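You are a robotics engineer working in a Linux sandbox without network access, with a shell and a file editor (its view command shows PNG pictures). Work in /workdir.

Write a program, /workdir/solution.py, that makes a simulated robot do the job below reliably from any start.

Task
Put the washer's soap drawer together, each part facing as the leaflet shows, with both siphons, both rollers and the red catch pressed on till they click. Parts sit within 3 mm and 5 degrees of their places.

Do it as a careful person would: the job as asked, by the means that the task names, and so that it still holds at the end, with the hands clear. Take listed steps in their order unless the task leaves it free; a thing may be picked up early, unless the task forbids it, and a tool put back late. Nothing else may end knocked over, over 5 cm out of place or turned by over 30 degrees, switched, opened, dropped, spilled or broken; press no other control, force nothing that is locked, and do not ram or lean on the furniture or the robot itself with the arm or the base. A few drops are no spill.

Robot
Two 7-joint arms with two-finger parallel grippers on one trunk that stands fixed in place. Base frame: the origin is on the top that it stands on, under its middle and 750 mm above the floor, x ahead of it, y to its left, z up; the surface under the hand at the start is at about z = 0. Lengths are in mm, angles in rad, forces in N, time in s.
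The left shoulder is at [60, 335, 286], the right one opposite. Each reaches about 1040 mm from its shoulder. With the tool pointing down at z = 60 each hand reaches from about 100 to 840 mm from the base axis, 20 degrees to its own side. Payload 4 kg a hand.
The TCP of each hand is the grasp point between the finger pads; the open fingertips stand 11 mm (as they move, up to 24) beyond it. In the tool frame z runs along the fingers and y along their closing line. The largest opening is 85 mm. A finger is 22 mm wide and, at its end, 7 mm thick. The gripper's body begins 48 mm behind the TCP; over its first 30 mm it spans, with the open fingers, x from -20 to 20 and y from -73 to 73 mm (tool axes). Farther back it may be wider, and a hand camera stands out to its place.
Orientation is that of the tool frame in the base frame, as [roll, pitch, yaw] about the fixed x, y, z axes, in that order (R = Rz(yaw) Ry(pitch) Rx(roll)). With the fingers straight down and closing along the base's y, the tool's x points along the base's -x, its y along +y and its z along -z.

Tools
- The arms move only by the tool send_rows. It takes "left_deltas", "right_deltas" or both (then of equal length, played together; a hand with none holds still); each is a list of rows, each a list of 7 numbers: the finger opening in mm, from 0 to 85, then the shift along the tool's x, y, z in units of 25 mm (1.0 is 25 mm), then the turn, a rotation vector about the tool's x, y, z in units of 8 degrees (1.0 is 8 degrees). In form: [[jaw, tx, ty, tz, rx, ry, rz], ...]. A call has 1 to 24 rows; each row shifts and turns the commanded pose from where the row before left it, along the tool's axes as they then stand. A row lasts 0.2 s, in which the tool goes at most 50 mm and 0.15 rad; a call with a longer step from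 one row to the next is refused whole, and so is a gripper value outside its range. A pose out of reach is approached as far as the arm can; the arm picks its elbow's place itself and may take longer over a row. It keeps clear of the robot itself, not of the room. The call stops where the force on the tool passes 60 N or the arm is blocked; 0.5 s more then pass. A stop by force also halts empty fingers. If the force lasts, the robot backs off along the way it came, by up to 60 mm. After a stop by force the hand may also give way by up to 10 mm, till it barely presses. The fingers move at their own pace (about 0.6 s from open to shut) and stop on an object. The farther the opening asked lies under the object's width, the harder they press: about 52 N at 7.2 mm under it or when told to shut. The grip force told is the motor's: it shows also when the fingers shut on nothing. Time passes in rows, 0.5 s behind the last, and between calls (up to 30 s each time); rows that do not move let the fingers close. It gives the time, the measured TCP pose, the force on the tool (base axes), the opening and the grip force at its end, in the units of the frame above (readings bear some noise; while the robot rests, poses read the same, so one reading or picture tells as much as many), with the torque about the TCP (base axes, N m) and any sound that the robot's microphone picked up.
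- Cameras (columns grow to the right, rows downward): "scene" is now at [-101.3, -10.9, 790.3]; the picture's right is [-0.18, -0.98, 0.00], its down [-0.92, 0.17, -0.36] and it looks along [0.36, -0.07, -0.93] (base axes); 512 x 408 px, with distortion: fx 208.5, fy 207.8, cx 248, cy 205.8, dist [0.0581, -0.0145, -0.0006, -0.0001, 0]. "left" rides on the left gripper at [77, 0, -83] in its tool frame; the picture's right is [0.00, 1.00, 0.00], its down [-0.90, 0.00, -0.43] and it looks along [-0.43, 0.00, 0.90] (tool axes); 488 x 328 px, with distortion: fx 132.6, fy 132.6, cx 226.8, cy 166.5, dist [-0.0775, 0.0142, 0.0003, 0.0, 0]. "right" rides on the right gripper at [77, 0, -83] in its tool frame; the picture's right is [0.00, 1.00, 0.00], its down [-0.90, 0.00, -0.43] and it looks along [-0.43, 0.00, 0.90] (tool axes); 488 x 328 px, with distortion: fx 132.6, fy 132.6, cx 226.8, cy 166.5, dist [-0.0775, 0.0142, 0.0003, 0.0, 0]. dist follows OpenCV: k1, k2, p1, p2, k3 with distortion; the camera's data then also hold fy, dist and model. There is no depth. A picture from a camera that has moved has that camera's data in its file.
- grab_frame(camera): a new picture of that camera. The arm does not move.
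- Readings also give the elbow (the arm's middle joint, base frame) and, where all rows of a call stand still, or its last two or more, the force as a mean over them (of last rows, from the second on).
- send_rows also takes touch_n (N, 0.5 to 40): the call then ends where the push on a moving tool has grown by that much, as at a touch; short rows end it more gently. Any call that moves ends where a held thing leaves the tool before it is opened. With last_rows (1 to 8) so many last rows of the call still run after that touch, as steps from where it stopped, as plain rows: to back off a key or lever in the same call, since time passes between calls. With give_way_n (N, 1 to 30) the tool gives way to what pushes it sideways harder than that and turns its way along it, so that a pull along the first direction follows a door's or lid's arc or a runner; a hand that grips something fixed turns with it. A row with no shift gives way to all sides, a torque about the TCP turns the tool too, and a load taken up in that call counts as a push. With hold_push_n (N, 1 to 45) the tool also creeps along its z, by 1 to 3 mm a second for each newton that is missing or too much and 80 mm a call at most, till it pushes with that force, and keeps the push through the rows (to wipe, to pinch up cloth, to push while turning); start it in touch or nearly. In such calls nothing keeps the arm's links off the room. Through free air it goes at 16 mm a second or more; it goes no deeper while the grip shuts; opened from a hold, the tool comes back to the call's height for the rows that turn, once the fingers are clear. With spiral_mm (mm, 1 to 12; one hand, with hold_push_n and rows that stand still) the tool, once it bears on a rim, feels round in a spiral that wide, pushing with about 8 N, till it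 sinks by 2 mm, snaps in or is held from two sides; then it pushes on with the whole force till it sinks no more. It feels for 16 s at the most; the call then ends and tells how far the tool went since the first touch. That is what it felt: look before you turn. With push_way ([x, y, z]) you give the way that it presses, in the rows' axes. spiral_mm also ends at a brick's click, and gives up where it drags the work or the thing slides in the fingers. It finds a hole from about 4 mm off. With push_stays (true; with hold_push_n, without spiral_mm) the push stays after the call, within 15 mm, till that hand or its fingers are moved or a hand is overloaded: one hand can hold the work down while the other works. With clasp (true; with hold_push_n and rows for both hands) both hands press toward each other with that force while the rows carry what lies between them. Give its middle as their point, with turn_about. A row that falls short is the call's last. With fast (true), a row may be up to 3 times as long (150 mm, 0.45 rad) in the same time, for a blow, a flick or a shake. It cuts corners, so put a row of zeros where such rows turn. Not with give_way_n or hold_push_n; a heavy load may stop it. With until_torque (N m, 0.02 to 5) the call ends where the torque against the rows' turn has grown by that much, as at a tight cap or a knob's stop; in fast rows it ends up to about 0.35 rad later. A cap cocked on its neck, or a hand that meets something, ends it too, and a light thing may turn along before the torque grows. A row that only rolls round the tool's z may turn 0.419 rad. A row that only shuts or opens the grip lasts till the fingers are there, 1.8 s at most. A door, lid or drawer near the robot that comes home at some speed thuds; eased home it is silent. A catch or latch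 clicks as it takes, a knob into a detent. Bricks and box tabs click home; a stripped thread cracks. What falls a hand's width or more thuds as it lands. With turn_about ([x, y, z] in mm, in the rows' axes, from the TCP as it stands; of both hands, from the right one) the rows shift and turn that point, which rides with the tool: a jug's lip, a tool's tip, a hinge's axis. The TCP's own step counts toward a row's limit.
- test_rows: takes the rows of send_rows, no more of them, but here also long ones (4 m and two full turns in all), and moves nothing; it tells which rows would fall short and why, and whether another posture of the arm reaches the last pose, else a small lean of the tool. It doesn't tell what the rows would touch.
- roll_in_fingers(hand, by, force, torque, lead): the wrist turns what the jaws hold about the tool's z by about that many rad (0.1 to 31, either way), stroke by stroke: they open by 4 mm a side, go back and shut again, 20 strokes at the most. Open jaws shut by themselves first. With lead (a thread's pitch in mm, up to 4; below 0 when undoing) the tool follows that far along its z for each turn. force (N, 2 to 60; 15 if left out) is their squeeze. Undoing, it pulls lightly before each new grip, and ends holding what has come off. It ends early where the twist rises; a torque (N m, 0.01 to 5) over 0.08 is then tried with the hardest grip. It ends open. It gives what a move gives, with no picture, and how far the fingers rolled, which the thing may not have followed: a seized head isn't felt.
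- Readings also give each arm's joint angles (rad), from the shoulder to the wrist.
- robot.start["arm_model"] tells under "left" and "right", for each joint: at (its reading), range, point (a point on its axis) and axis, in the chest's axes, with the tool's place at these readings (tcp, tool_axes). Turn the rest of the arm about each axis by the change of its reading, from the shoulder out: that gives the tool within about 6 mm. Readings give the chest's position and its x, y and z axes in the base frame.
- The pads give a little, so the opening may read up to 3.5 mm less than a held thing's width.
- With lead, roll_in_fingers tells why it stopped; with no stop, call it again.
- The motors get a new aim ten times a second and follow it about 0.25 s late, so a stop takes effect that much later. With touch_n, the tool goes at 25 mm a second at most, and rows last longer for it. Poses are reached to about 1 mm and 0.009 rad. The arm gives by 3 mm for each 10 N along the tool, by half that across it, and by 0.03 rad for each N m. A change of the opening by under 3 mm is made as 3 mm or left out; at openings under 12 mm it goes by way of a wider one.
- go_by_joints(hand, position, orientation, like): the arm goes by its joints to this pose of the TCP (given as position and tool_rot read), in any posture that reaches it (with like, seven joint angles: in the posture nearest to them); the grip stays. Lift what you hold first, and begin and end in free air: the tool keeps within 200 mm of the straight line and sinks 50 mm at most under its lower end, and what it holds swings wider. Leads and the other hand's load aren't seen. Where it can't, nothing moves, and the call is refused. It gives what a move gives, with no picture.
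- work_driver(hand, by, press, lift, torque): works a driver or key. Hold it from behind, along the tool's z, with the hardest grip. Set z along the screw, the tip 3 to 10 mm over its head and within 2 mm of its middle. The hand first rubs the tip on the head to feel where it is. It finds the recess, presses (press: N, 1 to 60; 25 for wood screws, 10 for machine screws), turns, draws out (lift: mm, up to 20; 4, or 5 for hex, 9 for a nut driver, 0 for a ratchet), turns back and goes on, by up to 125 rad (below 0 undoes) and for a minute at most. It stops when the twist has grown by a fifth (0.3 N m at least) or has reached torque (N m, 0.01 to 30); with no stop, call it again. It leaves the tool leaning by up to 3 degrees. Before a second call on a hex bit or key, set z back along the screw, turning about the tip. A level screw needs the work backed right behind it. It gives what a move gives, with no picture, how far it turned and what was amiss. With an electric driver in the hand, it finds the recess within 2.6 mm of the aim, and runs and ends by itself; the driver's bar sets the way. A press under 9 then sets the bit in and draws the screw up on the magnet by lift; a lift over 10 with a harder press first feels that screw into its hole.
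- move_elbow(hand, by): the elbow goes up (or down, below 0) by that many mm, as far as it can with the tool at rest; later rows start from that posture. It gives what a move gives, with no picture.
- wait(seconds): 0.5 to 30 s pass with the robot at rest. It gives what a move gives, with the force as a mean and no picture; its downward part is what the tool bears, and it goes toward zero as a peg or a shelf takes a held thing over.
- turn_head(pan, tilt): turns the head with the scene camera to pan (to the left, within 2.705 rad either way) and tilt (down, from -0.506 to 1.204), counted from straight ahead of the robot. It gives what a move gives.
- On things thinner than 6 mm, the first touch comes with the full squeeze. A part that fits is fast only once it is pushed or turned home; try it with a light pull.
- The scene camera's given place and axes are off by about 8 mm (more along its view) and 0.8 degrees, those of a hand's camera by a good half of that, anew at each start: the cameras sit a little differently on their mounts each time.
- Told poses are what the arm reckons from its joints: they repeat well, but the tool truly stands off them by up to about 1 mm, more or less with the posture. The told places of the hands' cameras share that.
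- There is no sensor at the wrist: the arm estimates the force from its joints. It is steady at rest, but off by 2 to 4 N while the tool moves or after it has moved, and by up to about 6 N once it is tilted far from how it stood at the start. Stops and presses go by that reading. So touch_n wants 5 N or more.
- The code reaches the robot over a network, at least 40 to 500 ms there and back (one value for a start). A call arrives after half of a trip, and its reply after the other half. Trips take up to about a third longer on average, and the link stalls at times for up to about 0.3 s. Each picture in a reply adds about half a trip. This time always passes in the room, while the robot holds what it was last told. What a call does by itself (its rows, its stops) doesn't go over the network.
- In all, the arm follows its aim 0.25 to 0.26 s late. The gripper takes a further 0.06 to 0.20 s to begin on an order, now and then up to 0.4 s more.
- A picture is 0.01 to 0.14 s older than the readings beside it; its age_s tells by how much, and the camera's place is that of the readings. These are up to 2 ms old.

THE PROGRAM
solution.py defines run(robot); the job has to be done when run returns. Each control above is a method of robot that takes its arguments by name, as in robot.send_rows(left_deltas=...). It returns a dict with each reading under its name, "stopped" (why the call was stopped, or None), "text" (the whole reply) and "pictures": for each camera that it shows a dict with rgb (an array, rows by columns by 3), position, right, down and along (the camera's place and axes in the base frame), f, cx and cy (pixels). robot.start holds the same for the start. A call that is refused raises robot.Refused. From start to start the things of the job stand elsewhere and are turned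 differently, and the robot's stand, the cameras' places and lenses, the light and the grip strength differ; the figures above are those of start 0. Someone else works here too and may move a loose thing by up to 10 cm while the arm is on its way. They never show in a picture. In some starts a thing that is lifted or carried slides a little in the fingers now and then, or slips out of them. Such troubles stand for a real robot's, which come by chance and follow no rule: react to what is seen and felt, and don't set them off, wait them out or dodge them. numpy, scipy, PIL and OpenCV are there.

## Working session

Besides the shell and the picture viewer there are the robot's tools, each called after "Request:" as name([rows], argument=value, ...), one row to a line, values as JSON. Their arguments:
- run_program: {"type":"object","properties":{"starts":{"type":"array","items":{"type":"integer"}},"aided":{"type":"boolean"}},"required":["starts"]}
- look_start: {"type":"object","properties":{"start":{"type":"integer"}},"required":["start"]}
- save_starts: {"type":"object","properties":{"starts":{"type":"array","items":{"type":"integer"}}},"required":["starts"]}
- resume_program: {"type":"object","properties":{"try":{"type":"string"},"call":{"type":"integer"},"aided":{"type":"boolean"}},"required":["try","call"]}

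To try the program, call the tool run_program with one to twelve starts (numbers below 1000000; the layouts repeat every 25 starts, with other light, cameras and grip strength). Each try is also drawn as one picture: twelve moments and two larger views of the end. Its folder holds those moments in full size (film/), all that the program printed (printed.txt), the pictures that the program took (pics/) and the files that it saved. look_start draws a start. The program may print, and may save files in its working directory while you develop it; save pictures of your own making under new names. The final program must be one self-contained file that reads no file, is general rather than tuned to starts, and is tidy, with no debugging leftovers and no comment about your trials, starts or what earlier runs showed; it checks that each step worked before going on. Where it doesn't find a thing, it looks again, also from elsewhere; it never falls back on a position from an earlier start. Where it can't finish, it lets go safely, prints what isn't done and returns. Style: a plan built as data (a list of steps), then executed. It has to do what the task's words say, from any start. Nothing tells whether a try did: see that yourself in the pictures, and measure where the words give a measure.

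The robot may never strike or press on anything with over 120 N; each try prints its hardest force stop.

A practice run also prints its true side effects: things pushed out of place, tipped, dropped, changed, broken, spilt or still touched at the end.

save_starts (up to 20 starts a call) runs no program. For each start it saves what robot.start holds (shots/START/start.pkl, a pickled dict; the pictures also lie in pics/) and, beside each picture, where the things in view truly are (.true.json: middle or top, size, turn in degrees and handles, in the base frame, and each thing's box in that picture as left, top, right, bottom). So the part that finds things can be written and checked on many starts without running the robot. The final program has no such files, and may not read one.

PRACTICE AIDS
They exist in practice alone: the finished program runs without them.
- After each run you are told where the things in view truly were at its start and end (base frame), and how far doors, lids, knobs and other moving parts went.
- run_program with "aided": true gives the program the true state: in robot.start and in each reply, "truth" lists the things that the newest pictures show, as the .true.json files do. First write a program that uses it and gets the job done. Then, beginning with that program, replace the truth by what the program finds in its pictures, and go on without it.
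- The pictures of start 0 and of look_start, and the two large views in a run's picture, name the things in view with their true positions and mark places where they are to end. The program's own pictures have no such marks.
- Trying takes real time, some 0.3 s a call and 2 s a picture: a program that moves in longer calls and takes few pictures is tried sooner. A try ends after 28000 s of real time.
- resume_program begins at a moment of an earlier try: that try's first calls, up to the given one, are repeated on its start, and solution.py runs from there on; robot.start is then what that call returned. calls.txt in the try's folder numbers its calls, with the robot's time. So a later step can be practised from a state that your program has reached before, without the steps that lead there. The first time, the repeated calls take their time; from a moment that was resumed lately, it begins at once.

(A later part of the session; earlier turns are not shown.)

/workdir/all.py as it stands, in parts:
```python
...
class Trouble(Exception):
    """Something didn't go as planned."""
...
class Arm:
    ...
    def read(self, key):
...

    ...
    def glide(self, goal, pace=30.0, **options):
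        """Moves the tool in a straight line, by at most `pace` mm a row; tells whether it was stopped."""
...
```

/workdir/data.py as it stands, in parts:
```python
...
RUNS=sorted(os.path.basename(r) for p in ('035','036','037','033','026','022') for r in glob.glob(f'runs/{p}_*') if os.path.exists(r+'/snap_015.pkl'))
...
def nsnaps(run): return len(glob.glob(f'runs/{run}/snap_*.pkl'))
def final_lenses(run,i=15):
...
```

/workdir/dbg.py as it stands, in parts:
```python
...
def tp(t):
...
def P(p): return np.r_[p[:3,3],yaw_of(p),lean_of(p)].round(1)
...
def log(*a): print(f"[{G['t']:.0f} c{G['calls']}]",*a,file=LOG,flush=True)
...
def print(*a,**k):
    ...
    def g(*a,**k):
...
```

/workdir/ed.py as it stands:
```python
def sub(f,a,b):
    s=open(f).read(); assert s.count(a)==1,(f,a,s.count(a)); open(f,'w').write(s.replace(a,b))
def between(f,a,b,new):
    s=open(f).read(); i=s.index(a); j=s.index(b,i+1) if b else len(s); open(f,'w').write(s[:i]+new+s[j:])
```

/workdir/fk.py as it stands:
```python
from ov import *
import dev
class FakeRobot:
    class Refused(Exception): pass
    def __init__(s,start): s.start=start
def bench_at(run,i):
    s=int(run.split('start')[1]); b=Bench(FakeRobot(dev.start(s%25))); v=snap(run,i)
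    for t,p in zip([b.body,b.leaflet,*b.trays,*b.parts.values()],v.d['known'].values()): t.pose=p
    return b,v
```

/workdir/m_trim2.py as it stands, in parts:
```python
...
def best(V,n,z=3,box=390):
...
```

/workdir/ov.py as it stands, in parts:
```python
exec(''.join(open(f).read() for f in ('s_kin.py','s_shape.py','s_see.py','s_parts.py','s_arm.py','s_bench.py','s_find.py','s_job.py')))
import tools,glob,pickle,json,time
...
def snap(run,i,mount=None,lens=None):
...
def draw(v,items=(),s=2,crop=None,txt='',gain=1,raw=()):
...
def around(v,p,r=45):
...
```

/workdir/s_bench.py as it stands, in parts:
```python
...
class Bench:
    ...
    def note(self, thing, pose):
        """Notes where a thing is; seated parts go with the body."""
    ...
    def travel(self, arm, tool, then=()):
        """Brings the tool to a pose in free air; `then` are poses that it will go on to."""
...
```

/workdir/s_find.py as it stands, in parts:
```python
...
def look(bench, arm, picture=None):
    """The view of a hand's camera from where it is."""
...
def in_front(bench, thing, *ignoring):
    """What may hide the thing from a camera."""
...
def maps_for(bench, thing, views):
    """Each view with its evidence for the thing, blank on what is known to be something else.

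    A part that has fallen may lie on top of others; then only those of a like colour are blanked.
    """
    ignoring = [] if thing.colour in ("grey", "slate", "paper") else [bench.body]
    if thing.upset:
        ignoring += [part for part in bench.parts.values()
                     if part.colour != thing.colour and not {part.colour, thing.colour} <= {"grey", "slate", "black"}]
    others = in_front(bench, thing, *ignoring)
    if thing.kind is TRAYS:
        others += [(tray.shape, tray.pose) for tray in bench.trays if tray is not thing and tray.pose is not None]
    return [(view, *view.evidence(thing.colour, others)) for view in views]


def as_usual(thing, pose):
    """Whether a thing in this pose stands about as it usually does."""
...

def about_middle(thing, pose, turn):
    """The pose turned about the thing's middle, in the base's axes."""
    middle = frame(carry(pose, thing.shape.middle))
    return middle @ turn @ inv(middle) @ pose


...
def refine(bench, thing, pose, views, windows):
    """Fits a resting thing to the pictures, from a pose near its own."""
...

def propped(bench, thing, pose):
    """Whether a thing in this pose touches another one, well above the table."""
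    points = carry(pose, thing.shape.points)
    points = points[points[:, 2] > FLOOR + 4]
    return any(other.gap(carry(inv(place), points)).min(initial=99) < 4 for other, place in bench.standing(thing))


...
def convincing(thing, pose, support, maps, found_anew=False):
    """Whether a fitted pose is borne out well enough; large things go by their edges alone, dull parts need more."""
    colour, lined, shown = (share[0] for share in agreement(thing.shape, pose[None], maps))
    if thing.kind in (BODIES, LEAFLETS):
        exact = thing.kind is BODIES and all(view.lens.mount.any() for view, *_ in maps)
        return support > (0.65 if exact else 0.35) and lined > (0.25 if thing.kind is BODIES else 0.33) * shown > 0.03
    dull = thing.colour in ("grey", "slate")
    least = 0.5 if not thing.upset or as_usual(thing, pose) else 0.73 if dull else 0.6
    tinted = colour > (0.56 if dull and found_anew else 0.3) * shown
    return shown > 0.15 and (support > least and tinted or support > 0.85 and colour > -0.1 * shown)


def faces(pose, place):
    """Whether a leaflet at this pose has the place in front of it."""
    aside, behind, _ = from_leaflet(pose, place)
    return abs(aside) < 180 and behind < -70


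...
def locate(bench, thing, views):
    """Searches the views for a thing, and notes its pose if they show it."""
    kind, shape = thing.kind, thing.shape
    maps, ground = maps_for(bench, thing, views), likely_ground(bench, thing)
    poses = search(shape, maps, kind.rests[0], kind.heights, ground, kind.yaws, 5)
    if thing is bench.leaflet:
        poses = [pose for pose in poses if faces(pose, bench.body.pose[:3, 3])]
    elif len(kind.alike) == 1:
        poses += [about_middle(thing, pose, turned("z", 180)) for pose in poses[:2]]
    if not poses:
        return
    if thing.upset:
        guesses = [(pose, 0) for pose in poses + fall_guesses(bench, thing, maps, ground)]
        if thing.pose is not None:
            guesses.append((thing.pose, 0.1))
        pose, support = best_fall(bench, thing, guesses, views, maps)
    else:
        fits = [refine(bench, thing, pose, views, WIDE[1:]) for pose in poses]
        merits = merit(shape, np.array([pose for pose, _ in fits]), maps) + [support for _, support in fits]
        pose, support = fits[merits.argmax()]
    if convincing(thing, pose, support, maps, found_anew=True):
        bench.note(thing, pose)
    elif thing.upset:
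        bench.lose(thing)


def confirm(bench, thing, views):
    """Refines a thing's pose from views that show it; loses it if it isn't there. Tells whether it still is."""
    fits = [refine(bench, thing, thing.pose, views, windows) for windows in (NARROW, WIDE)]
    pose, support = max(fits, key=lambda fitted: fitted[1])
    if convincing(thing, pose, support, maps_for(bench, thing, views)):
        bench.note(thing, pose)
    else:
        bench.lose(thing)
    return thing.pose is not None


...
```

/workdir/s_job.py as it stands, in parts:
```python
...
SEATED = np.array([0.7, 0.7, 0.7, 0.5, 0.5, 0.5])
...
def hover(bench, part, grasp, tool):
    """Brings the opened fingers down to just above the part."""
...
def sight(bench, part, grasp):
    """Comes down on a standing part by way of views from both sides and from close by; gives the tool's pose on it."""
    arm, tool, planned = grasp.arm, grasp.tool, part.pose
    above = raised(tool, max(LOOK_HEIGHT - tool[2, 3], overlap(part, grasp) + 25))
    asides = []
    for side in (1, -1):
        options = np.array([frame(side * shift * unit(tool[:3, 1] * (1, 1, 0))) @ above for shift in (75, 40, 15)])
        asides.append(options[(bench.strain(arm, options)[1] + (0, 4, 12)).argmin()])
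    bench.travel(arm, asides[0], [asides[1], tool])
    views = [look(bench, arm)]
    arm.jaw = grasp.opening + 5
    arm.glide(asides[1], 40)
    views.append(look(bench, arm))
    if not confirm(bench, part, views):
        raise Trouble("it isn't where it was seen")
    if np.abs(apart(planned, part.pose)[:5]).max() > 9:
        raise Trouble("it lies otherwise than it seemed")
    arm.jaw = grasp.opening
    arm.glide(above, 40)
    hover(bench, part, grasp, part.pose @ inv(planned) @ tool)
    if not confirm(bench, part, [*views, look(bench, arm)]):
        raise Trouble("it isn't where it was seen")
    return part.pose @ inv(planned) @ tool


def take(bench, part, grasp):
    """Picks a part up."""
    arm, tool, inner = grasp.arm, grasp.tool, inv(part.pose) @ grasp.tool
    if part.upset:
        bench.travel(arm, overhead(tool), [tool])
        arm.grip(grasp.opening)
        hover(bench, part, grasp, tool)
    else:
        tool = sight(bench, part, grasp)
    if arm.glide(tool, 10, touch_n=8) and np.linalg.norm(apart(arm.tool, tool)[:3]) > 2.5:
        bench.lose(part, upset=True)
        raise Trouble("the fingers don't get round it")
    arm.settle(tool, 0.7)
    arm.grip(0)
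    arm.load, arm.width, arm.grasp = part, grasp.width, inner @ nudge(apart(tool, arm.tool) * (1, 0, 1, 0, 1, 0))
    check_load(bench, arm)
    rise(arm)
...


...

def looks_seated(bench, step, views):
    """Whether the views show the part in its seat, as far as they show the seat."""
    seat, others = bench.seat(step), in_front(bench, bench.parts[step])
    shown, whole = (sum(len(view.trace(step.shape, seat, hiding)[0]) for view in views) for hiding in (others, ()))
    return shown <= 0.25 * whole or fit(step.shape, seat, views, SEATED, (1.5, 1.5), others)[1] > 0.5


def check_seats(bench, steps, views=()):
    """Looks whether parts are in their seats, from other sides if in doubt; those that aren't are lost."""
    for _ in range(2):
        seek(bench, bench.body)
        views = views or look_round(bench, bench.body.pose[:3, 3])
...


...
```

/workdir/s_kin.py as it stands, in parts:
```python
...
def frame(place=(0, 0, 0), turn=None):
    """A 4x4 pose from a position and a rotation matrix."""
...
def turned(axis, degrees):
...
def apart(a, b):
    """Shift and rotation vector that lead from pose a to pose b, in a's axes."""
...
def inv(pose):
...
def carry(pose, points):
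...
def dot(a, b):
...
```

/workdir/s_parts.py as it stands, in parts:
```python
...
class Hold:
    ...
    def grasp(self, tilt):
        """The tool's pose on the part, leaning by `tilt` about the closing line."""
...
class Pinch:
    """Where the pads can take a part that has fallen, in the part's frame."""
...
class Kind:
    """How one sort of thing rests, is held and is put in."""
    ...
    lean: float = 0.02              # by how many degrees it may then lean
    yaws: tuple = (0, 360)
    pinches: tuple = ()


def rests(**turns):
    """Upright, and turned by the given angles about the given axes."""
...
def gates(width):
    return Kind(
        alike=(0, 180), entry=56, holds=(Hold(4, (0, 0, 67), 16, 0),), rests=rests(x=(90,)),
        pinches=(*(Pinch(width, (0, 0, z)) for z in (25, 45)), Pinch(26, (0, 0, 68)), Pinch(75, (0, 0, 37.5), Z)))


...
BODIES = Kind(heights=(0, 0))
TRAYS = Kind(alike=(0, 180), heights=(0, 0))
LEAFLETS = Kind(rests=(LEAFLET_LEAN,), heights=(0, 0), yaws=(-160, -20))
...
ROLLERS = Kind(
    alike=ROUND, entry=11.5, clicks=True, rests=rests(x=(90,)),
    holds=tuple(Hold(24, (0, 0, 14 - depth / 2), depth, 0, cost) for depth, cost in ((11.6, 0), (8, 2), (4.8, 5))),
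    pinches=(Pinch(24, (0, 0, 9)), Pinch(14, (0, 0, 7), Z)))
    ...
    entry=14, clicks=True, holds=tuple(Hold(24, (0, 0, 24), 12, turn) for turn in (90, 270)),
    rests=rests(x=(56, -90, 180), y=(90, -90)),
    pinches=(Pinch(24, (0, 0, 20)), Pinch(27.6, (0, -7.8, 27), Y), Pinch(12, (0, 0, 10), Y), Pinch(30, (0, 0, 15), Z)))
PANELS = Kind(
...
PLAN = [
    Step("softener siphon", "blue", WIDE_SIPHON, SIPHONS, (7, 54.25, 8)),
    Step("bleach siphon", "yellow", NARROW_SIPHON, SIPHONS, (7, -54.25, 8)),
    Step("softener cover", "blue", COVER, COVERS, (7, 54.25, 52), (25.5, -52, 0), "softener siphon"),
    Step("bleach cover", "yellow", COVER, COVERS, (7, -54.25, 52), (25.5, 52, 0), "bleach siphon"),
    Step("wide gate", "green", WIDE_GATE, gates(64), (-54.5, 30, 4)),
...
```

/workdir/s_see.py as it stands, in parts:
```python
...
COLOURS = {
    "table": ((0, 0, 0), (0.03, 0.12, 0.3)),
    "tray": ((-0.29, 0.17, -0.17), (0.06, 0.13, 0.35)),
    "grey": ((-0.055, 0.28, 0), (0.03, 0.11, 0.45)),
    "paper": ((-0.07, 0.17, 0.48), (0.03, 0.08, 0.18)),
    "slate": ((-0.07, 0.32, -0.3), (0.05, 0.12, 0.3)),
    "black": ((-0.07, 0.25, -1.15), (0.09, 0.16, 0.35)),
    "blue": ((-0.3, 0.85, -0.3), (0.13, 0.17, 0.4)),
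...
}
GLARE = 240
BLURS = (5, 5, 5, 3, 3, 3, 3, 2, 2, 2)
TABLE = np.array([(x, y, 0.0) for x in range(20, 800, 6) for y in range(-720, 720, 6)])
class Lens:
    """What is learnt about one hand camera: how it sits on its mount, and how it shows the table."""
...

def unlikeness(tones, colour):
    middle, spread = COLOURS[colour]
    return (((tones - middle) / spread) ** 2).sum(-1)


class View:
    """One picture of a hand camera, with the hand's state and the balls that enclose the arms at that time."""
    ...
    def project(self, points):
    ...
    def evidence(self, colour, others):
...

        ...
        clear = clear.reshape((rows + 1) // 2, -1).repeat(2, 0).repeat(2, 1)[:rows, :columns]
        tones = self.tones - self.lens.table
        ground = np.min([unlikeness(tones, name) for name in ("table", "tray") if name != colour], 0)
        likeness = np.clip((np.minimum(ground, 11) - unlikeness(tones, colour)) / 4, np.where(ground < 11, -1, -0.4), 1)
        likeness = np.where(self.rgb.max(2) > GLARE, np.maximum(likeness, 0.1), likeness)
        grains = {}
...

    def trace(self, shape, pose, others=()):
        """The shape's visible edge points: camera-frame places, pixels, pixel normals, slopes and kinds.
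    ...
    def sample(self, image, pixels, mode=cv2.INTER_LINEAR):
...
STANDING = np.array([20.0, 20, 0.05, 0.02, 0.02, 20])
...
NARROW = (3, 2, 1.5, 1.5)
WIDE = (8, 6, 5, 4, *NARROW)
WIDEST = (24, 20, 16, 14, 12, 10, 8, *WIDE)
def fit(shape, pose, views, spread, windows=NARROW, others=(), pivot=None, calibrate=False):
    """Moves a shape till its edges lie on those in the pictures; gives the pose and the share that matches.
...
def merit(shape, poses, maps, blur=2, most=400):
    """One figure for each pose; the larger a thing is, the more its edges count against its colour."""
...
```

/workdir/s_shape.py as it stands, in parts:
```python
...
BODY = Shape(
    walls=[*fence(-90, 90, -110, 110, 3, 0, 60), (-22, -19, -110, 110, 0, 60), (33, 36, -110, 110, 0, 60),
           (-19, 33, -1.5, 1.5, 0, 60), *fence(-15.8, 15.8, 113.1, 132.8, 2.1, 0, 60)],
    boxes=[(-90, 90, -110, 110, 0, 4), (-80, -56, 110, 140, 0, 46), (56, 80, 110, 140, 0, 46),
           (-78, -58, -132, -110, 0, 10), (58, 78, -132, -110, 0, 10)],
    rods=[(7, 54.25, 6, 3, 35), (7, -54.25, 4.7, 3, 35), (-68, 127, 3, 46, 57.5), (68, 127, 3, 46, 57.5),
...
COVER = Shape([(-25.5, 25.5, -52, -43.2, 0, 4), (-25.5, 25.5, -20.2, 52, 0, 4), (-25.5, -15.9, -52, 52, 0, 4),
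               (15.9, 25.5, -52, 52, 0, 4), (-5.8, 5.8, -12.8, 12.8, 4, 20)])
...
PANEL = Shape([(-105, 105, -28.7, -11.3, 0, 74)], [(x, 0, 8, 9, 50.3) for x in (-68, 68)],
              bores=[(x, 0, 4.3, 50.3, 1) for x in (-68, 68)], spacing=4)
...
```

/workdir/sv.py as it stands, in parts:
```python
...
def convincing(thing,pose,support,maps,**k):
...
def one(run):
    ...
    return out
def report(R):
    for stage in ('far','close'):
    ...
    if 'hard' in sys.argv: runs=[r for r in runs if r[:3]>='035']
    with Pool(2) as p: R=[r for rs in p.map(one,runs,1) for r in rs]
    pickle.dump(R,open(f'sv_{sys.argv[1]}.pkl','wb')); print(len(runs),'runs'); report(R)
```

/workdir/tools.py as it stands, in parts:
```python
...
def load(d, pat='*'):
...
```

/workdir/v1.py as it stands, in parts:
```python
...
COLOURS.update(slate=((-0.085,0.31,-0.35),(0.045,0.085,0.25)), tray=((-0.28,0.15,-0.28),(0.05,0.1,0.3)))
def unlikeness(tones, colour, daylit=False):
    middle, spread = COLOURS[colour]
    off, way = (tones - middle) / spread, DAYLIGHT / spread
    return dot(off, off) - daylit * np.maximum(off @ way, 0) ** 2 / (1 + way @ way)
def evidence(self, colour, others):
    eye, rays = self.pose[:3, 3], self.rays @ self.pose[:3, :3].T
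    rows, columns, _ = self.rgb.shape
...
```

```bash
cd /workdir && cp -r bak7 bak8 && cat > e2.py <<'E'
from ed import *
sub('s_see.py','''    "slate": ((-0.07, 0.32, -0.3), (0.05, 0.12, 0.3)),
''','''    "slate": ((-0.085, 0.31, -0.35), (0.045, 0.085, 0.25)),
''')
sub('s_see.py','''GLARE = 240
''','''DAYLIGHT = np.array([-0.06, 0.17, 0.38])    # what light from a window adds to these tones
PALE = ("grey", "paper")                    # colours that the table itself takes on in such light
GLARE = 240
''')
sub('s_see.py','''def unlikeness(tones, colour):
    middle, spread = COLOURS[colour]
    return (((tones - middle) / spread) ** 2).sum(-1)
''','''def unlikeness(tones, colour, daylit=False):
    """How far tones are from a colour, in squared spreads; if `daylit`, as much daylight as fits is allowed for."""
    middle, spread = COLOURS[colour]
    off, way = (tones - middle) / spread, DAYLIGHT / spread
    return dot(off, off) - daylit * np.maximum(off @ way, 0) ** 2 / (1 + way @ way)
''')
sub('s_see.py','''        tones = self.tones - self.lens.table
        ground = np.min([unlikeness(tones, name) for name in ("table", "tray") if name != colour], 0)
        likeness = np.clip((np.minimum(ground, 11) - unlikeness(tones, colour)) / 4, np.where(ground < 11, -1, -0.4), 1)
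''','''        tones, daylit = self.tones - self.lens.table, colour not in PALE
        ground = np.min([unlikeness(tones, name, daylit) for name in ("table", "tray") if name != colour], 0)
        lead = np.minimum(ground, 11) - unlikeness(tones, colour, daylit)
        likeness = np.clip(lead / 4, np.where(ground < 11, -1, -0.4), 1)
''')
sub('s_find.py','''    dull = thing.colour in ("grey", "slate")
''','''    if thing.kind is TRAYS:
        return support > 0.33 and colour > 0.6 * shown > 0.09
    dull = thing.colour in ("grey", "slate")
''')
sub('s_find.py','''def about_middle(thing, pose, turn):''','''def reversed_pose(thing, pose):
    """The pose turned half round, with the thing's bulk left in place."""
    bulk = frame(thing.kind.holds[0].pinch if thing.kind.holds else thing.shape.middle)
    return pose @ bulk @ turned("z", 180) @ inv(bulk)


def about_middle(thing, pose, turn):''')
sub('s_find.py','''about_middle(thing, pose, turned("z", 180)) for pose in poses[:2]]''','''reversed_pose(thing, pose) for pose in poses[:2]]''')
sub('s_find.py','''        fits = [refine(bench, thing, pose, views, WIDE[1:]) for pose in poses]
        merits = merit(shape, np.array([pose for pose, _ in fits]), maps) + [support for _, support in fits]
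        pose, support = fits[merits.argmax()]
''','''        pose, support = best_fit(thing, [refine(bench, thing, pose, views, WIDE[1:]) for pose in poses], maps)
''')
sub('s_find.py','''def propped(bench''','''def best_fit(thing, fits, maps):
    """Of several poses, each with its support, the one that the pictures bear out best."""
    poses, supports = (np.array(column) for column in zip(*fits))
    return fits[(merit(thing.shape, poses, maps) + supports).argmax()]


def propped(bench''')
sub('s_find.py','''    """Refines a thing's pose from views that show it; loses it if it isn't there. Tells whether it still is."""
    fits = [refine(bench, thing, thing.pose, views, windows) for windows in (NARROW, WIDE)]
    pose, support = max(fits, key=lambda fitted: fitted[1])
    if convincing(thing, pose, support, maps_for(bench, thing, views)):
''','''    """Refines a thing's pose and facing from views that show it; tells whether it is there, and loses it if not."""
    maps, guesses = maps_for(bench, thing, views), [thing.pose]
    if thing.kind.holds and len(thing.kind.alike) == 1:
        guesses.append(reversed_pose(thing, thing.pose))
    fits = [max((refine(bench, thing, guess, views, windows) for windows in (NARROW, WIDE)), key=lambda found: found[1])
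            for guess in guesses]
    pose, support = best_fit(thing, fits, maps)
    if convincing(thing, pose, support, maps):
''')
between('s_job.py','''    bench.travel(arm, asides[0], [asides[1], tool])''','''def take(''','''
    def aim(views):
        if not confirm(bench, part, views):
            raise Trouble("it isn't where it was seen")
        if (np.abs(apart(planned, part.pose)) > (9, 9, 9, 9, 9, 30)).any():
            raise Trouble("it lies otherwise than it seemed")
        return part.pose @ inv(planned) @ tool

    bench.travel(arm, asides[0], [asides[1], tool])
    views = [look(bench, arm)]
    arm.jaw = grasp.opening + 5
    arm.glide(asides[1], 40)
    views.append(look(bench, arm))
    aimed = aim(views)
    arm.jaw = grasp.opening
    arm.glide(above, 40)
    hover(bench, part, grasp, aimed)
    return aim([*views, look(bench, arm)])


''')
between('s_job.py','''def looks_seated(''','''def check_seats(''','''def looks_seated(bench, step, views):
    """Whether the views show the part in its seat and facing the right way, as far as they show the seat."""
    part, seat = bench.parts[step], bench.seat(step)
    others = in_front(bench, part)
    shown, whole = (sum(len(view.trace(step.shape, seat, hiding)[0]) for view in views) for hiding in (others, ()))
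    right, wrong = (fit(step.shape, pose, views, SEATED, (1.5, 1.5), others)[1]
                    for pose in (seat, reversed_pose(part, seat)))
    return shown <= 0.25 * whole or right > max(0.5, wrong - 0.06)


''')
sub('sv.py','''def report(R):''','''def safe(run):
    try: return one(run)
    except Exception as e: print(run,repr(e)); return []
def report(R):''')
sub('sv.py','p.map(one,','p.map(safe,')
E
python e2.py; grep -n "def apart" -A8 s_kin.py; (OMP_NUM_THREADS=1 timeout 575 python sv.py v1h hard)
```

```text
48:def apart(a, b):
49-    """Shift and rotation vector that lead from pose a to pose b, in a's axes."""
50-    step = inv(a) @ b
51-    return np.r_[step[:3, 3], Rotation.from_matrix(step[:3, :3]).as_rotvec(degrees=True)]
52-
53-
54-def inv(pose):
55-    return frame(-pose[:3, :3].T @ pose[:3, 3], pose[:3, :3].T)
56-
12 runs
far leaflet          11/11 sup 0.68 0.76 col 0.68 1.02 refused [] wrong []
far tray             22/22 sup 0.50 0.58 col 1.04 1.20 refused [] wrong []
close drawer body      11/11 sup 0.75 0.89 col 1.05 1.23 refused [] wrong []
close tray             22/22 sup 0.51 0.58 col 0.96 1.15 refused [] wrong []
close front panel      11/11 sup 0.84 0.90 col 1.06 1.25 refused [] wrong []
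close softener cover   11/11 sup 0.75 0.89 col 1.10 1.24 refused [] wrong []
close bleach cover     9/11 sup 0.84 0.92 col 1.12 1.24 refused [] wrong ['202:0.81,-0.30,435mm,178d', '227:0.75,1.50,129mm,81d']
close wide gate        11/11 sup 0.61 0.72 col 0.95 1.04 refused [] wrong []
close narrow gate      11/11 sup 0.66 0.71 col 0.73 0.86 refused [] wrong []
close release catch    11/11 sup 0.75 0.84 col 0.87 0.97 refused [] wrong []
close softener siphon  11/11 sup 0.84 0.94 col 0.92 1.02 refused [] wrong []
close bleach siphon    11/11 sup 0.83 0.89 col 1.05 1.11 refused [] wrong []
close left roller      11/11 sup 0.88 0.97 col 1.11 1.20 refused [] wrong []
close right roller     11/11 sup 0.92 0.98 col 0.83 1.09 refused [] wrong []
ghost narrow gate 4 / 21 ['201:0.60,0.57,0.19', '228:0.62,0.73,0.37', '237:0.63,0.95,0.19', '288:0.57,0.85,0.27']
ghost left roller 14 / 20 ['201:0.57,0.42,1.00', '202:0.63,0.39,0.72', '214:0.54,0.47,0.58', '223:0.60,0.72,0.81', '227:0.59,0.64,0.57', '227:0.62,0.59,1.00', '228:0.67,0.31,1.00', '237:0.76,0.73,0.54', '288:0.55,0.44,1.00', '288:0.59,0.63,0.56']
ghost front panel 6 / 20 ['202:0.61,0.59,0.23', '214:0.65,0.58,0.23', '227:0.68,0.59,0.32', '237:0.65,0.69,0.46', '288:0.62,1.14,0.37', '288:0.55,0.78,0.77']
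```

```bash
cd /workdir && cat > st.py <<'E'
import re,glob,numpy as np,collections
np.set_printoptions(suppress=True,precision=2,linewidth=170)
D=collections.defaultdict(list)
for f in sorted(glob.glob('runs/*/log.txt')):
    if f[5:8]<'022' or f[5:8] in('024','025'): continue
    for m in re.finditer(r'\] (confirm|locate) (.+?) (ok|NO) v\[([\d, ]+)\] sup (\S+) col (\S+) lin (\S+) shown (\S+) \[.*?\] err \[(.*?)\] tilt (\d+)',open(f).read()):
        e=np.array(m[9].split(),float); n=m[2].split()[-1]; n=m[2] if n=='gate' else n
        good=np.linalg.norm(e[:2])<8 and abs(e[5])<15
        if int(m[10])<12: D[n,m[1],good].append((*map(float,m.groups()[4:8]),m[3]=='ok'))
for k in sorted(D):
    A=np.array(D[k])
    if k[2]: print(k,len(A),'sup',np.percentile(A[:,0],(0,2,10,50)),'col',np.percentile(A[:,1],(0,2,10,50)),'shown',np.percentile(A[:,3],(0,2,10,50)))
    else: print(k,len(A),'accepted',[tuple(a[[0,1,3]].tolist()) for a in A if a[4]][:9])
E
python st.py
cat > h7.py <<'E'
from data import *
rows=[]
for s in (227,202):
    run=f'035_start{s}'; V=[snap(run,i) for i in range(10,16)]
    T={t['name']:t for v in V for t in v.d['truth']}; g=tp(T['bleach cover']); print(T['bleach cover'])
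    rows.append(np.hstack([draw(v,[(COVER,g)],s=2,crop=around(v,g[:3,3],70)) for v in V]))
    rows.append(np.hstack([cv2.resize(cv2.cvtColor(((v.evidence('yellow',[])[0][c[1]:c[3],c[0]:c[2]]+1)*127).astype(np.uint8),cv2.COLOR_GRAY2BGR),None,fx=2,fy=2) for v in V for c in [around(v,g[:3,3],70)]]))
cv2.imwrite('o.png',np.vstack(rows))
E
OMP_NUM_THREADS=1 python h7.py
```

```text
('body', 'confirm', np.True_) 901 sup [0.71 0.81 0.87 0.93] col [0.37 0.7  0.9  1.22] shown [0.23 0.33 0.42 0.57]
('body', 'locate', np.False_) 6 accepted [(0.6, 1.1, 0.85), (0.7, 1.23, 0.86), (0.39, 1.04, 0.93), (0.72, 0.45, 0.94), (0.68, 1.33, 0.98), (0.69, 1.21, 0.94)]
('body', 'locate', np.True_) 38 sup [0.44 0.45 0.49 0.7 ] col [-0.23 -0.11  0.35  1.13] shown [0.69 0.74 0.78 1.  ]
('catch', 'confirm', np.True_) 101 sup [0.62 0.71 0.76 0.83] col [0.68 0.77 0.93 1.21] shown [0.58 0.71 1.   1.  ]
('catch', 'locate', np.True_) 27 sup [0.73 0.74 0.76 0.8 ] col [0.91 0.91 0.93 0.97] shown [0.23 0.42 0.68 0.79]
('cover', 'confirm', np.True_) 111 sup [0.81 0.83 0.87 0.93] col [0.77 0.81 1.09 1.27] shown [0.47 0.77 0.84 0.93]
('cover', 'locate', np.False_) 1 accepted []
('cover', 'locate', np.True_) 47 sup [0.74 0.77 0.85 0.9 ] col [0.83 1.   1.07 1.18] shown [0.58 0.73 0.77 0.84]
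('leaflet', 'locate', np.False_) 5 accepted [(0.6, 1.01, 0.62), (0.59, 0.73, 0.87), (0.91, 1.25, 0.41), (0.5, 1.0, 0.86), (0.62, 0.83, 0.61)]
('leaflet', 'locate', np.True_) 62 sup [0.41 0.47 0.54 0.72] col [-0.7  -0.57  0.09  0.96] shown [0.26 0.27 0.3  0.56]
('narrow gate', 'confirm', np.False_) 1 accepted []
('narrow gate', 'confirm', np.True_) 87 sup [0.51 0.57 0.65 0.74] col [0.26 0.28 0.39 0.87] shown [0.72 0.77 0.95 1.  ]
('narrow gate', 'locate', np.False_) 33 accepted [(0.55, 0.8, 0.16), (0.5, 0.59, 0.83), (0.52, 0.59, 0.83), (0.73, 0.63, 0.55), (0.57, 0.6, 0.54)]
('narrow gate', 'locate', np.True_) 30 sup [0.49 0.54 0.58 0.67] col [0.63 0.64 0.68 0.8 ] shown [0.48 0.61 0.77 0.83]
('panel', 'confirm', np.False_) 1 accepted []
('panel', 'confirm', np.True_) 103 sup [0.79 0.81 0.85 0.93] col [0.57 0.79 1.07 1.2 ] shown [0.46 0.48 0.73 0.85]
('panel', 'locate', np.False_) 2 accepted [(0.58, 0.8, 0.42)]
('panel', 'locate', np.True_) 28 sup [0.74 0.77 0.82 0.9 ] col [1.16 1.17 1.2  1.28] shown [0.47 0.5  0.57 0.65]
('roller', 'confirm', np.False_) 4 accepted []
('roller', 'confirm', np.True_) 126 sup [0.77 0.82 0.91 0.97] col [0.83 0.91 1.07 1.27] shown [0.52 0.7  0.96 1.  ]
('roller', 'locate', np.False_) 3 accepted [(0.58, 0.66, 1.0)]
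('roller', 'locate', np.True_) 59 sup [0.75 0.77 0.84 0.95] col [0.76 0.8  1.02 1.19] shown [0.42 0.44 0.66 0.78]
('siphon', 'confirm', np.True_) 108 sup [0.87 0.87 0.92 0.96] col [0.62 0.64 0.9  1.12] shown [1. 1. 1. 1.]
('siphon', 'locate', np.True_) 54 sup [0.75 0.78 0.81 0.92] col [0.64 0.67 0.84 1.02] shown [0.48 0.58 0.69 0.75]
('tray', 'confirm', np.False_) 1 accepted [(0.59, 0.82, 0.83)]
('tray', 'confirm', np.True_) 101 sup [0.42 0.47 0.53 0.61] col [0.92 1.05 1.13 1.26] shown [0.37 0.49 0.65 0.82]
('tray', 'locate', np.False_) 5 accepted [(0.61, 1.05, 0.56), (0.52, 1.03, 0.55)]
('tray', 'locate', np.True_) 60 sup [0.42 0.46 0.51 0.56] col [1.   1.01 1.09 1.25] shown [0.43 0.46 0.56 0.64]
('wide gate', 'confirm', np.True_) 64 sup [0.59 0.6  0.65 0.71] col [0.78 0.83 1.   1.09] shown [0.82 0.86 0.98 1.  ]
('wide gate', 'locate', np.True_) 31 sup [0.57 0.61 0.64 0.73] col [0.79 0.87 0.96 1.  ] shown [0.55 0.65 0.75 0.83]
{'name': 'bleach cover', 'centre': [431.0, 165.0, 18.0], 'size': [51.0, 104.0, 20.0], 'yaw': -171.0, 'tilt': 19, 'foot_top_z': [0.0, 36.0]}
{'name': 'bleach cover', 'centre': [431.0, 165.0, 18.0], 'size': [51.0, 104.0, 20.0], 'yaw': -171.0, 'tilt': 19, 'foot_top_z': [0.0, 36.0]}
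```

View /workdir/o.png

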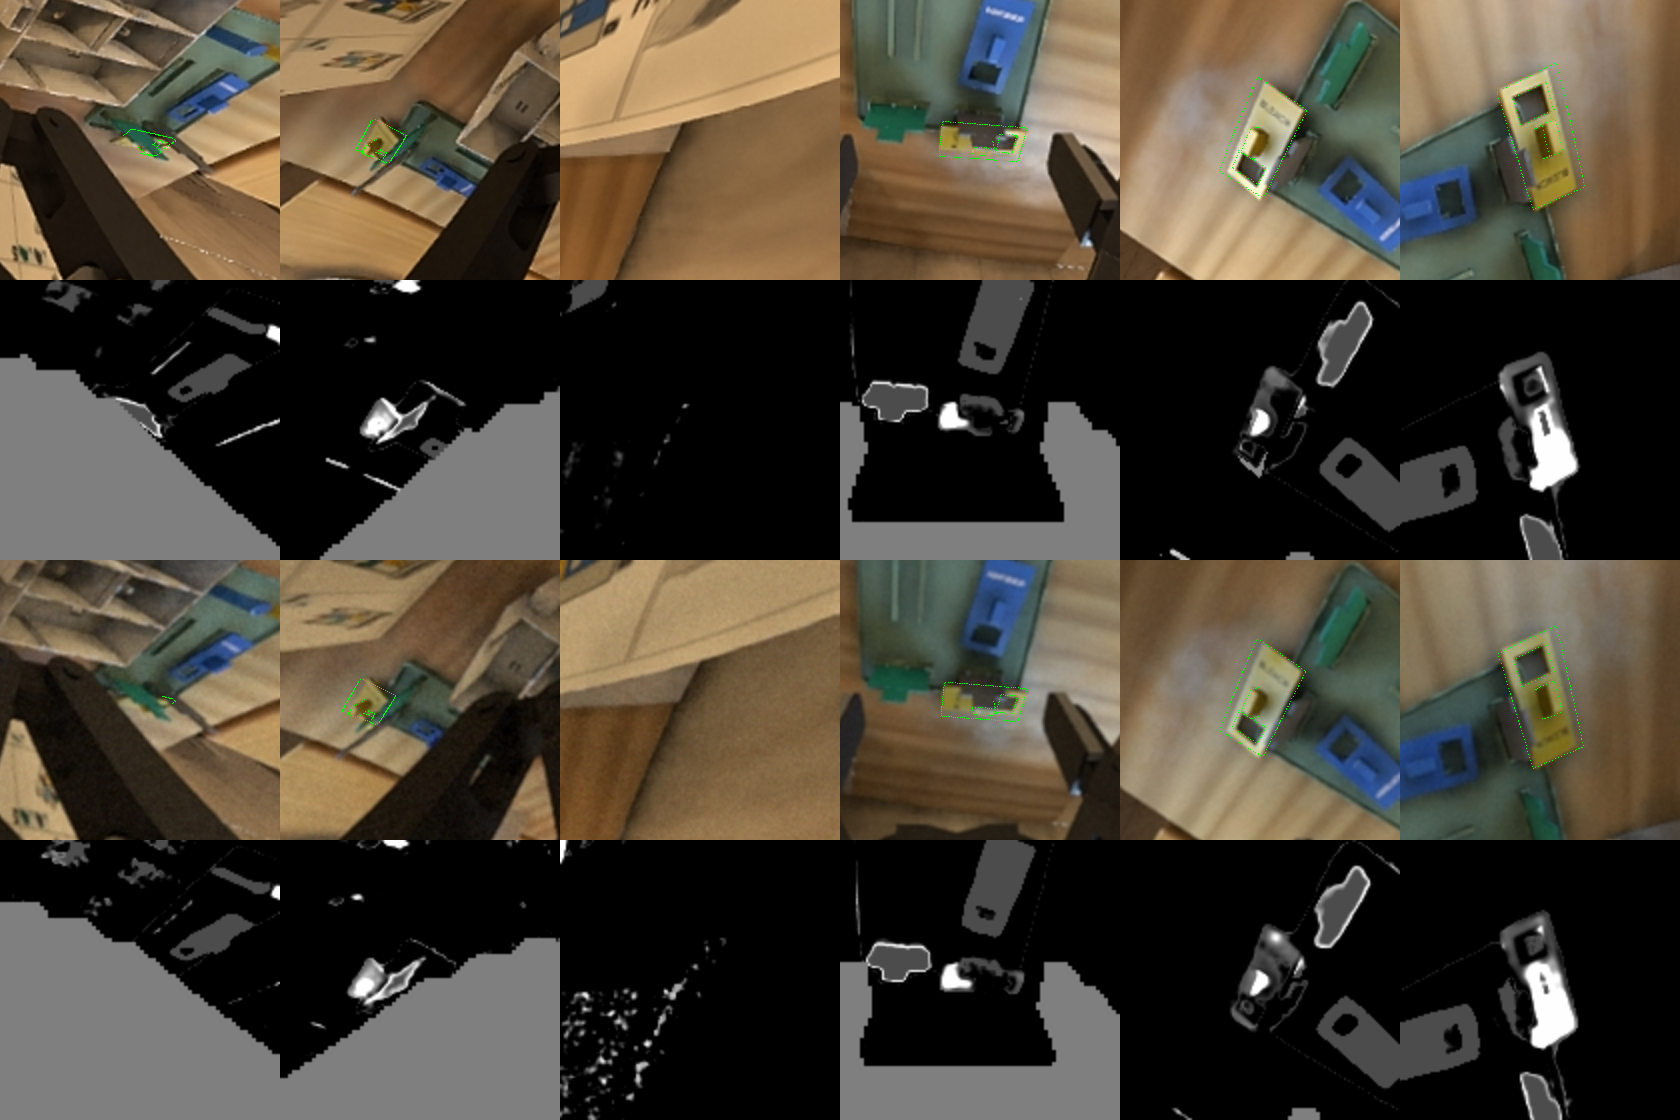

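```bash
cd /workdir && cat > h8.py <<'E'
from data import *
for run,idx in (('035_start227',(14,15,19,20)),('035_start202',(14,15,19,20)),('021_start2',(14,15))):
  for i in idx:
    v=snap(run,i); T={t['name']:t for t in v.d['truth']}
    if 'bleach cover' not in T: continue
    g=tp(T['bleach cover']); pts=carry(g,np.array([(x,y,4.) for x,y in ((0,40),(-15,30),(15,30),(-16,0),(16,0),(-20,-30),(0,-47))]))
    t=v.sample(v.tones,v.project(pts)[:,None])[:,0]-v.lens.table
    print(run,i,' '.join(str(x) for x in t[[0,3,4,5,6]]).replace('  ',' '),unlikeness(t,'table',True).round(0),unlikeness(t,'yellow',True).round(0))
E
OMP_NUM_THREADS=1 python h8.py
```

```text
035_start227 14 [-0.19 0.23 0.76] [-0.17 0.34 0.81] [-0.17 0.32 0.61] [-0.13 0.38 0.65] [-0.18 0.31 0.95] [10.  7.  7.  6.  8.  4.  8.] [10. 12. 12. 12. 11. 13. 13.]
035_start227 15 [-0.44 -0.51 0.22] [-0.21 0.18 0.5 ] [-0.22 0.17 0.24] [-0.13 0.35 0.47] [-0.2  0.23 0.79] [164.  62.  42.  15.  21.   5.  12.] [ 1.  3.  4.  8.  7. 12. 10.]
035_start227 19 [-0.56 -0.84 0.09] [-0.59 -0.88 0.05] [-0.61 -0.94 -0.13] [-0.53 -0.66 0.32] [-0.56 -0.7  0.4 ] [310. 402. 345. 342. 380. 247. 275.] [1. 3. 1. 2. 2. 1. 1.]
035_start227 20 [-0.54 -0.72 0.08] [-0.29 -0.13 0.27] [-0.49 -0.58 0.05] [-0.11 0.23 0.2 ] [-0.42 -0.4  0.41] [268. 126. 254.  54. 210.   4. 138.] [ 1.  1.  1.  3.  0. 10.  1.]
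035_start202 14 [-0.23 0.09 0.6 ] [-0.18 0.28 0.73] [-0.19 0.27 0.56] [-0.15 0.33 0.61] [-0.21 0.16 0.74] [21.  9.  9.  8. 10.  5. 15.] [ 7. 10. 10. 11. 10. 12.  9.]
035_start202 15 [-0.49 -0.71 0.03] [-0.26 -0.02 0.37] [-0.21 0.13 0.18] [-0.14 0.31 0.44] [-0.23 0.09 0.59] [230.  66.  47.  36.  21.   5.  22.] [ 0.  2.  4.  5.  7. 11.  7.]
035_start202 19 [-0.53 -0.81 -0. ] [-0.57 -0.86 -0.01] [-0.64 -0.96 -0.16] [-0.52 -0.72 0.17] [-0.54 -0.72 0.26] [282. 272. 337. 325. 408. 251. 266.] [1. 1. 1. 1. 3. 1. 1.]
035_start202 20 [-0.52 -0.72 0.06] [-0.33 -0.24 0.23] [-0.53 -0.69 0.05] [-0.19 0.13 0.16] [-0.45 -0.46 0.35] [257. 153. 243.  77. 257.  16. 161.] [1. 0. 0. 2. 1. 7. 1.]
021_start2 14 [-0.22 -0.06 0.59] [-0.17 0.02 0.61] [-0.3  0.09 0.43] [-0.13 0.11 0.64] [-0.18 -0.07 0.46] [27. 20. 21. 14. 42.  6. 20.] [ 6.  7.  7.  8.  5. 10.  6.]
021_start2 15 [-0.1  0.48 -4.47] [-0.1  0.48 -4.47] [-0.1  0.48 -4.47] [-0.1  0.48 -4.47] [-0.1  0.48 -4.47] [248. 248. 248. 248. 248. 248. 248.] [134. 134. 134. 134. 134. 134. 134.]
```

```bash
cd /workdir && cat > e2.py <<'E'
from ed import *
sub('s_see.py','''DAYLIGHT = np.array([-0.06, 0.17, 0.38])    # what light from a window adds to these tones
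PALE = ("grey", "paper")                    # colours that the table itself takes on in such light
''','''DAYLIGHT = np.array([-0.06, 0.17, 0.38])    # what light from a window adds; it can make the table as cool as slate
''')
sub('s_see.py','colour not in PALE','colour == "slate"')
between('s_find.py','''    if thing.kind is TRAYS:
        return support''','''def faces(''','''    dull = thing.colour in ("grey", "slate", "tray")
    least = thing.kind.support if not thing.upset or as_usual(thing, pose) else 0.73 if dull else 0.6
    tinted = colour > (0.56 if dull and found_anew else 0.3) * shown
    in_sight = shown > (0.3 if found_anew and not thing.upset else 0.15)
    return in_sight and (support > least and tinted or support > 0.85 and colour > -0.1 * shown)


''')
sub('s_parts.py','''    yaws: tuple = (0, 360)
''','''    yaws: tuple = (0, 360)
    support: float = 0.65           # the share of its edges that pictures of it bear out at the least
''')
sub('s_parts.py','rests=rests(x=(90,)),\n        pinches=(*(Pinch(width','rests=rests(x=(90,)), support=0.45,\n        pinches=(*(Pinch(width')
sub('s_parts.py','TRAYS = Kind(alike=(0, 180), heights=(0, 0))','TRAYS = Kind(alike=(0, 180), heights=(0, 0), support=0.35)')
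sub('s_parts.py','clicks=True, rests=rests(x=(90,)),\n','clicks=True, rests=rests(x=(90,)), support=0.7,\n')
sub('s_parts.py','rests=rests(x=(56, -90, 180), y=(90, -90)),\n','rests=rests(x=(56, -90, 180), y=(90, -90)), support=0.55,\n')
E
python e2.py; cat > h9.py <<'E'
from data import *
import json
L=final_lenses('033_start315',20)['right']; b,_=bench_at('033_start315',180)
import dev
def view(n):
    d=json.load(open(f'runs/032_start315/pics/{n}_right.json')); d['rgb']=cv2.imread(f'runs/032_start315/pics/{n}_right.png')[:,:,::-1]
    v=View(d,L,np.eye(4),27,[]); w=snap('033_start315',180); v.tool=v.told@inv(w.told)@w.tool; return v
st=PLAN[9]; b.seated=[s for s in PLAN if s.name!='narrow gate']
for ns in ((508,511),(513,515,517),(519,521,523)):
    V=[view(n) for n in ns]; p,s=refine(b,b.body,b.body.pose,V,WIDE); b.note(b.body,p); oth=in_front(b,b.parts[st])
    print(s,[fit(PANEL,q,V,SEATED,(1.5,1.5),oth)[1] for q in (b.seat(st),reversed_pose(b.parts[st],b.seat(st)))],looks_seated(b,st,V))
b,_=bench_at('033_start315',168); part=b.parts[st]; true=part.pose; part.pose=reversed_pose(part,true)
print(confirm(b,part,[view(489),view(491)]),P(part.pose),P(true))
E
OMP_NUM_THREADS=1 python h9.py;  (OMP_NUM_THREADS=1 timeout 560 python sv.py v1h hard)
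```

```text
0.7757575757575758 [np.float64(0.6869300911854104), np.float64(0.8017492711370262)] False
0.7902648532569793 [np.float64(0.6589285714285714), np.float64(0.7857142857142857)] False
0.7686246418338109 [np.float64(0.6243291592128801), np.float64(0.767816091954023)] False
True [ 265.27 -552.18    4.    -15.56    0.  ] [ 265.8  -551.82    4.    -15.52    0.  ]
035_start315 ValueError('need at least one array to concatenate')
12 runs
far leaflet          11/11 sup 0.68 0.76 col 0.68 1.02 refused [] wrong []
far tray             22/22 sup 0.50 0.57 col 0.98 1.21 refused [] wrong []
close drawer body      11/11 sup 0.75 0.89 col 1.05 1.23 refused [] wrong []
close tray             22/22 sup 0.48 0.58 col 0.81 1.18 refused [] wrong []
close front panel      11/11 sup 0.84 0.90 col 1.06 1.25 refused [] wrong []
close softener cover   11/11 sup 0.79 0.86 col 0.92 1.14 refused [] wrong []
close bleach cover     9/11 sup 0.84 0.92 col 1.15 1.22 refused [] wrong ['202:0.89,1.50,127mm,80d', '227:0.81,1.50,128mm,81d']
close wide gate        11/11 sup 0.62 0.70 col 0.94 0.99 refused [] wrong []
close narrow gate      11/11 sup 0.65 0.72 col 0.73 0.85 refused [] wrong []
close release catch    11/11 sup 0.76 0.84 col 0.87 0.97 refused [] wrong []
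close softener siphon  11/11 sup 0.83 0.94 col 0.68 0.83 refused [] wrong []
close bleach siphon    11/11 sup 0.82 0.89 col 1.03 1.11 refused [] wrong []
close left roller      11/11 sup 0.89 0.97 col 1.15 1.23 refused [] wrong []
close right roller     11/11 sup 0.92 0.97 col 0.83 1.16 refused [] wrong []
ghost narrow gate 2 / 21 ['227:0.51,0.63,0.37', '228:0.58,0.69,0.35']
ghost left roller 3 / 20 ['227:0.84,0.53,0.46', '237:0.79,0.72,0.56', '514:0.92,0.11,0.58']
ghost front panel 0 / 20 []
```

```bash
cd /workdir && grep -v '^\[[0-9]* c[0-9]*\]    ' runs/035_start315/log.txt | head -32 | cut -c1-170; cat > cb.py <<'E'
from data import *
from multiprocessing import Pool
def one(run):
    out=[]; L=open(f'runs/{run}/log.txt').read()
    S=[snap(run,i) for i in range(min(nsnaps(run),30))]
    for hand in ('left','right'):
        idx=[i for i,v in enumerate(S) if v.d['hand']==hand and not v.lens.mount.any() and list(v.d['known'].values())[0] is not None][-4:]
        if len(idx)<2: continue
        guess=list(S[idx[-1]].d['known'].values())[0]; o=[]
        true=[tp(t) for t in S[idx[-1]].d['truth'] if t['name']=='soap drawer body'][0]
        for g in (guess,true@turned('z',180),true@turned('z',90),true@frame((45,0,0)),true@frame((0,40,0))):
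            lens=Lens(); V=[snap(run,i,lens=lens) for i in idx]
            p,s=fit(BODY,g,V,STANDING,WIDEST,calibrate=True); e=apart(true,p); o.append((round(float(s),2),int(np.abs(e).max())))
        out.append((run,hand,o))
    return out
with Pool(2) as p: R=[r for rs in p.map(one,[r for r in RUNS if r[:3]>='026'],1) for r in rs]
good=sorted((o[0],r[9:],h) for r,h,os_ in R for o in os_[:1] if o[1]<5); print('good',good[:8],len(good))
bad=sorted(((o,k,r[9:]) for r,h,os_ in R for k,o in enumerate(os_) if o[1]>=5),reverse=True); print('bad',bad[:10],len(bad))
E
OMP_NUM_THREADS=1 timeout 570 python cb.py
```

```text
[0 c0] locate drawer body ok v[0, 1] sup 0.77 col 0.84 lin 0.62 shown 0.77 [263.3 -98.6   0.  -88.8   0. ] err [-3.7 -4.5  0.  -0.  -0.  -0.8] tilt 0 <<<<
[0 c0] locate leaflet ok v[0, 1] sup 0.71 col 0.09 lin 0.65 shown 0.71 [ 428.4 -141.3    0.   -91.2   36. ] err [-3.9 -2.6 -1.9  0.   0.1 -0.2] tilt 0
[0 c0] STAGE calib 2
[0 c0] >> calibrate left
[0 c0] >> look_round left
[22 c8] calib left 4 [-5.2   1.15 -1.2  -0.34  0.57 -0.03] [ 0.09 -0.54  4.25] err [-0.9 -0.9  0.  -0.  -0.  -0.7] tilt 0
[22 c8] >> calibrate right
[22 c8] >> look_round right
[48 c17] >> look_round
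[78 c23] locate drawer body ok v[10, 11, 12] sup 0.46 col 0.93 lin 0.61 shown 1.00 [ 267.4 -102.2    0.   -88.7    0. ] err [ 0.1 -0.6  0.  -0.  -0.  -0.7] tilt 0
[78 c23] >> look_round right
[111 c31] >> look_round
[141 c37] locate drawer body ok v[17, 18, 19] sup 0.45 col 0.91 lin 0.61 shown 1.00 [ 267.4 -102.3    0.   -88.6    0. ] err [ 0.2 -0.6  0.   0.   0.  -0.6] tilt 0
[141 c37] >> look_round right
[174 c45] calib right 4 [ 0.84  3.26 -3.31 -0.17 -0.34 -0.23] [ 0.08 -0.45  4.41] err [ 0.5 -0.7  0.   0.   0.  -0.4] tilt 0
[174 c45] STAGE close 24
[174 c45] >> look_round
[204 c51] >> look_round
[234 c57] STAGE sight narrow gate 30
[247 c61] confirm narrow gate NO v[30, 31] sup 0.66 col 0.26 lin 0.30 shown 1.00 [354.  244.1   4.  -79.9   0. ] err [-0.1  0.1 -0.5 -0.   0.  -1.9] tilt 0
[247 c61] PRINT narrow gate it isn't where it was seen
[251 c63] STAGE sight bleach cover 32
[257 c67] confirm bleach cover ok v[32, 33] sup 0.93 col 1.18 lin 0.78 shown 1.00 [261.8  99.   12.2 168.5   2.4] err [ 1.4 -0.7  0.2 -1.6 -1.8 -0.5] tilt 2
[263 c70] confirm bleach cover ok v[32, 33, 34] sup 0.91 col 1.26 lin 0.76 shown 0.89 [261.9  98.9  12.  168.7   2.6] err [ 1.2 -0.7  0.  -1.8 -1.8 -0.3] tilt 2
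[268 c72] STAGE sight release catch 35
[277 c76] confirm release catch ok v[35, 36] sup 0.78 col 1.14 lin 0.41 shown 1.00 [ 364.  -496.9    4.  -104.8    0. ] err [ 0.9 -0.5  0.   0.  -0.   1.2] tilt 0
[283 c79] confirm release catch ok v[35, 36, 37] sup 0.79 col 1.12 lin 0.45 shown 1.00 [ 364.  -496.5    4.  -103.7    0. ] err [ 0.5 -0.6  0.  -0.  -0.   2.3] tilt 0
[287 c81] STAGE sight front panel 38
[295 c85] confirm front panel ok v[38, 39] sup 0.96 col 1.31 lin 0.59 shown 0.75 [ 265.7 -552.     4.   -15.6    0. ] err [ 0.1 -1.1  0.  -0.   0.   0.4] tilt 0
[299 c88] confirm front panel ok v[38, 39, 40] sup 0.94 col 1.17 lin 0.60 shown 0.77 [ 265.6 -552.     4.   -15.6    0. ] err [ 0.  -1.1  0.  -0.   0.   0.4] tilt 0
[303 c90] STAGE end 41
good [(0.78, '315', 'right'), (0.79, '315', 'right'), (0.83, '514', 'right'), (0.85, '63', 'right'), (0.86, '70', 'left'), (0.87, '52', 'left'), (0.88, '214', 'right'), (0.88, '503', 'left')] 54
bad [((0.64, 179), 1, '237'), ((0.63, 179), 1, '46'), ((0.61, 179), 1, '64'), ((0.61, 39), 4, '237'), ((0.59, 179), 1, '59'), ((0.59, 179), 1, '227'), ((0.58, 179), 1, '52'), ((0.57, 179), 1, '292'), ((0.57, 179), 1, '288'), ((0.57, 54), 3, '46')] 216
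```

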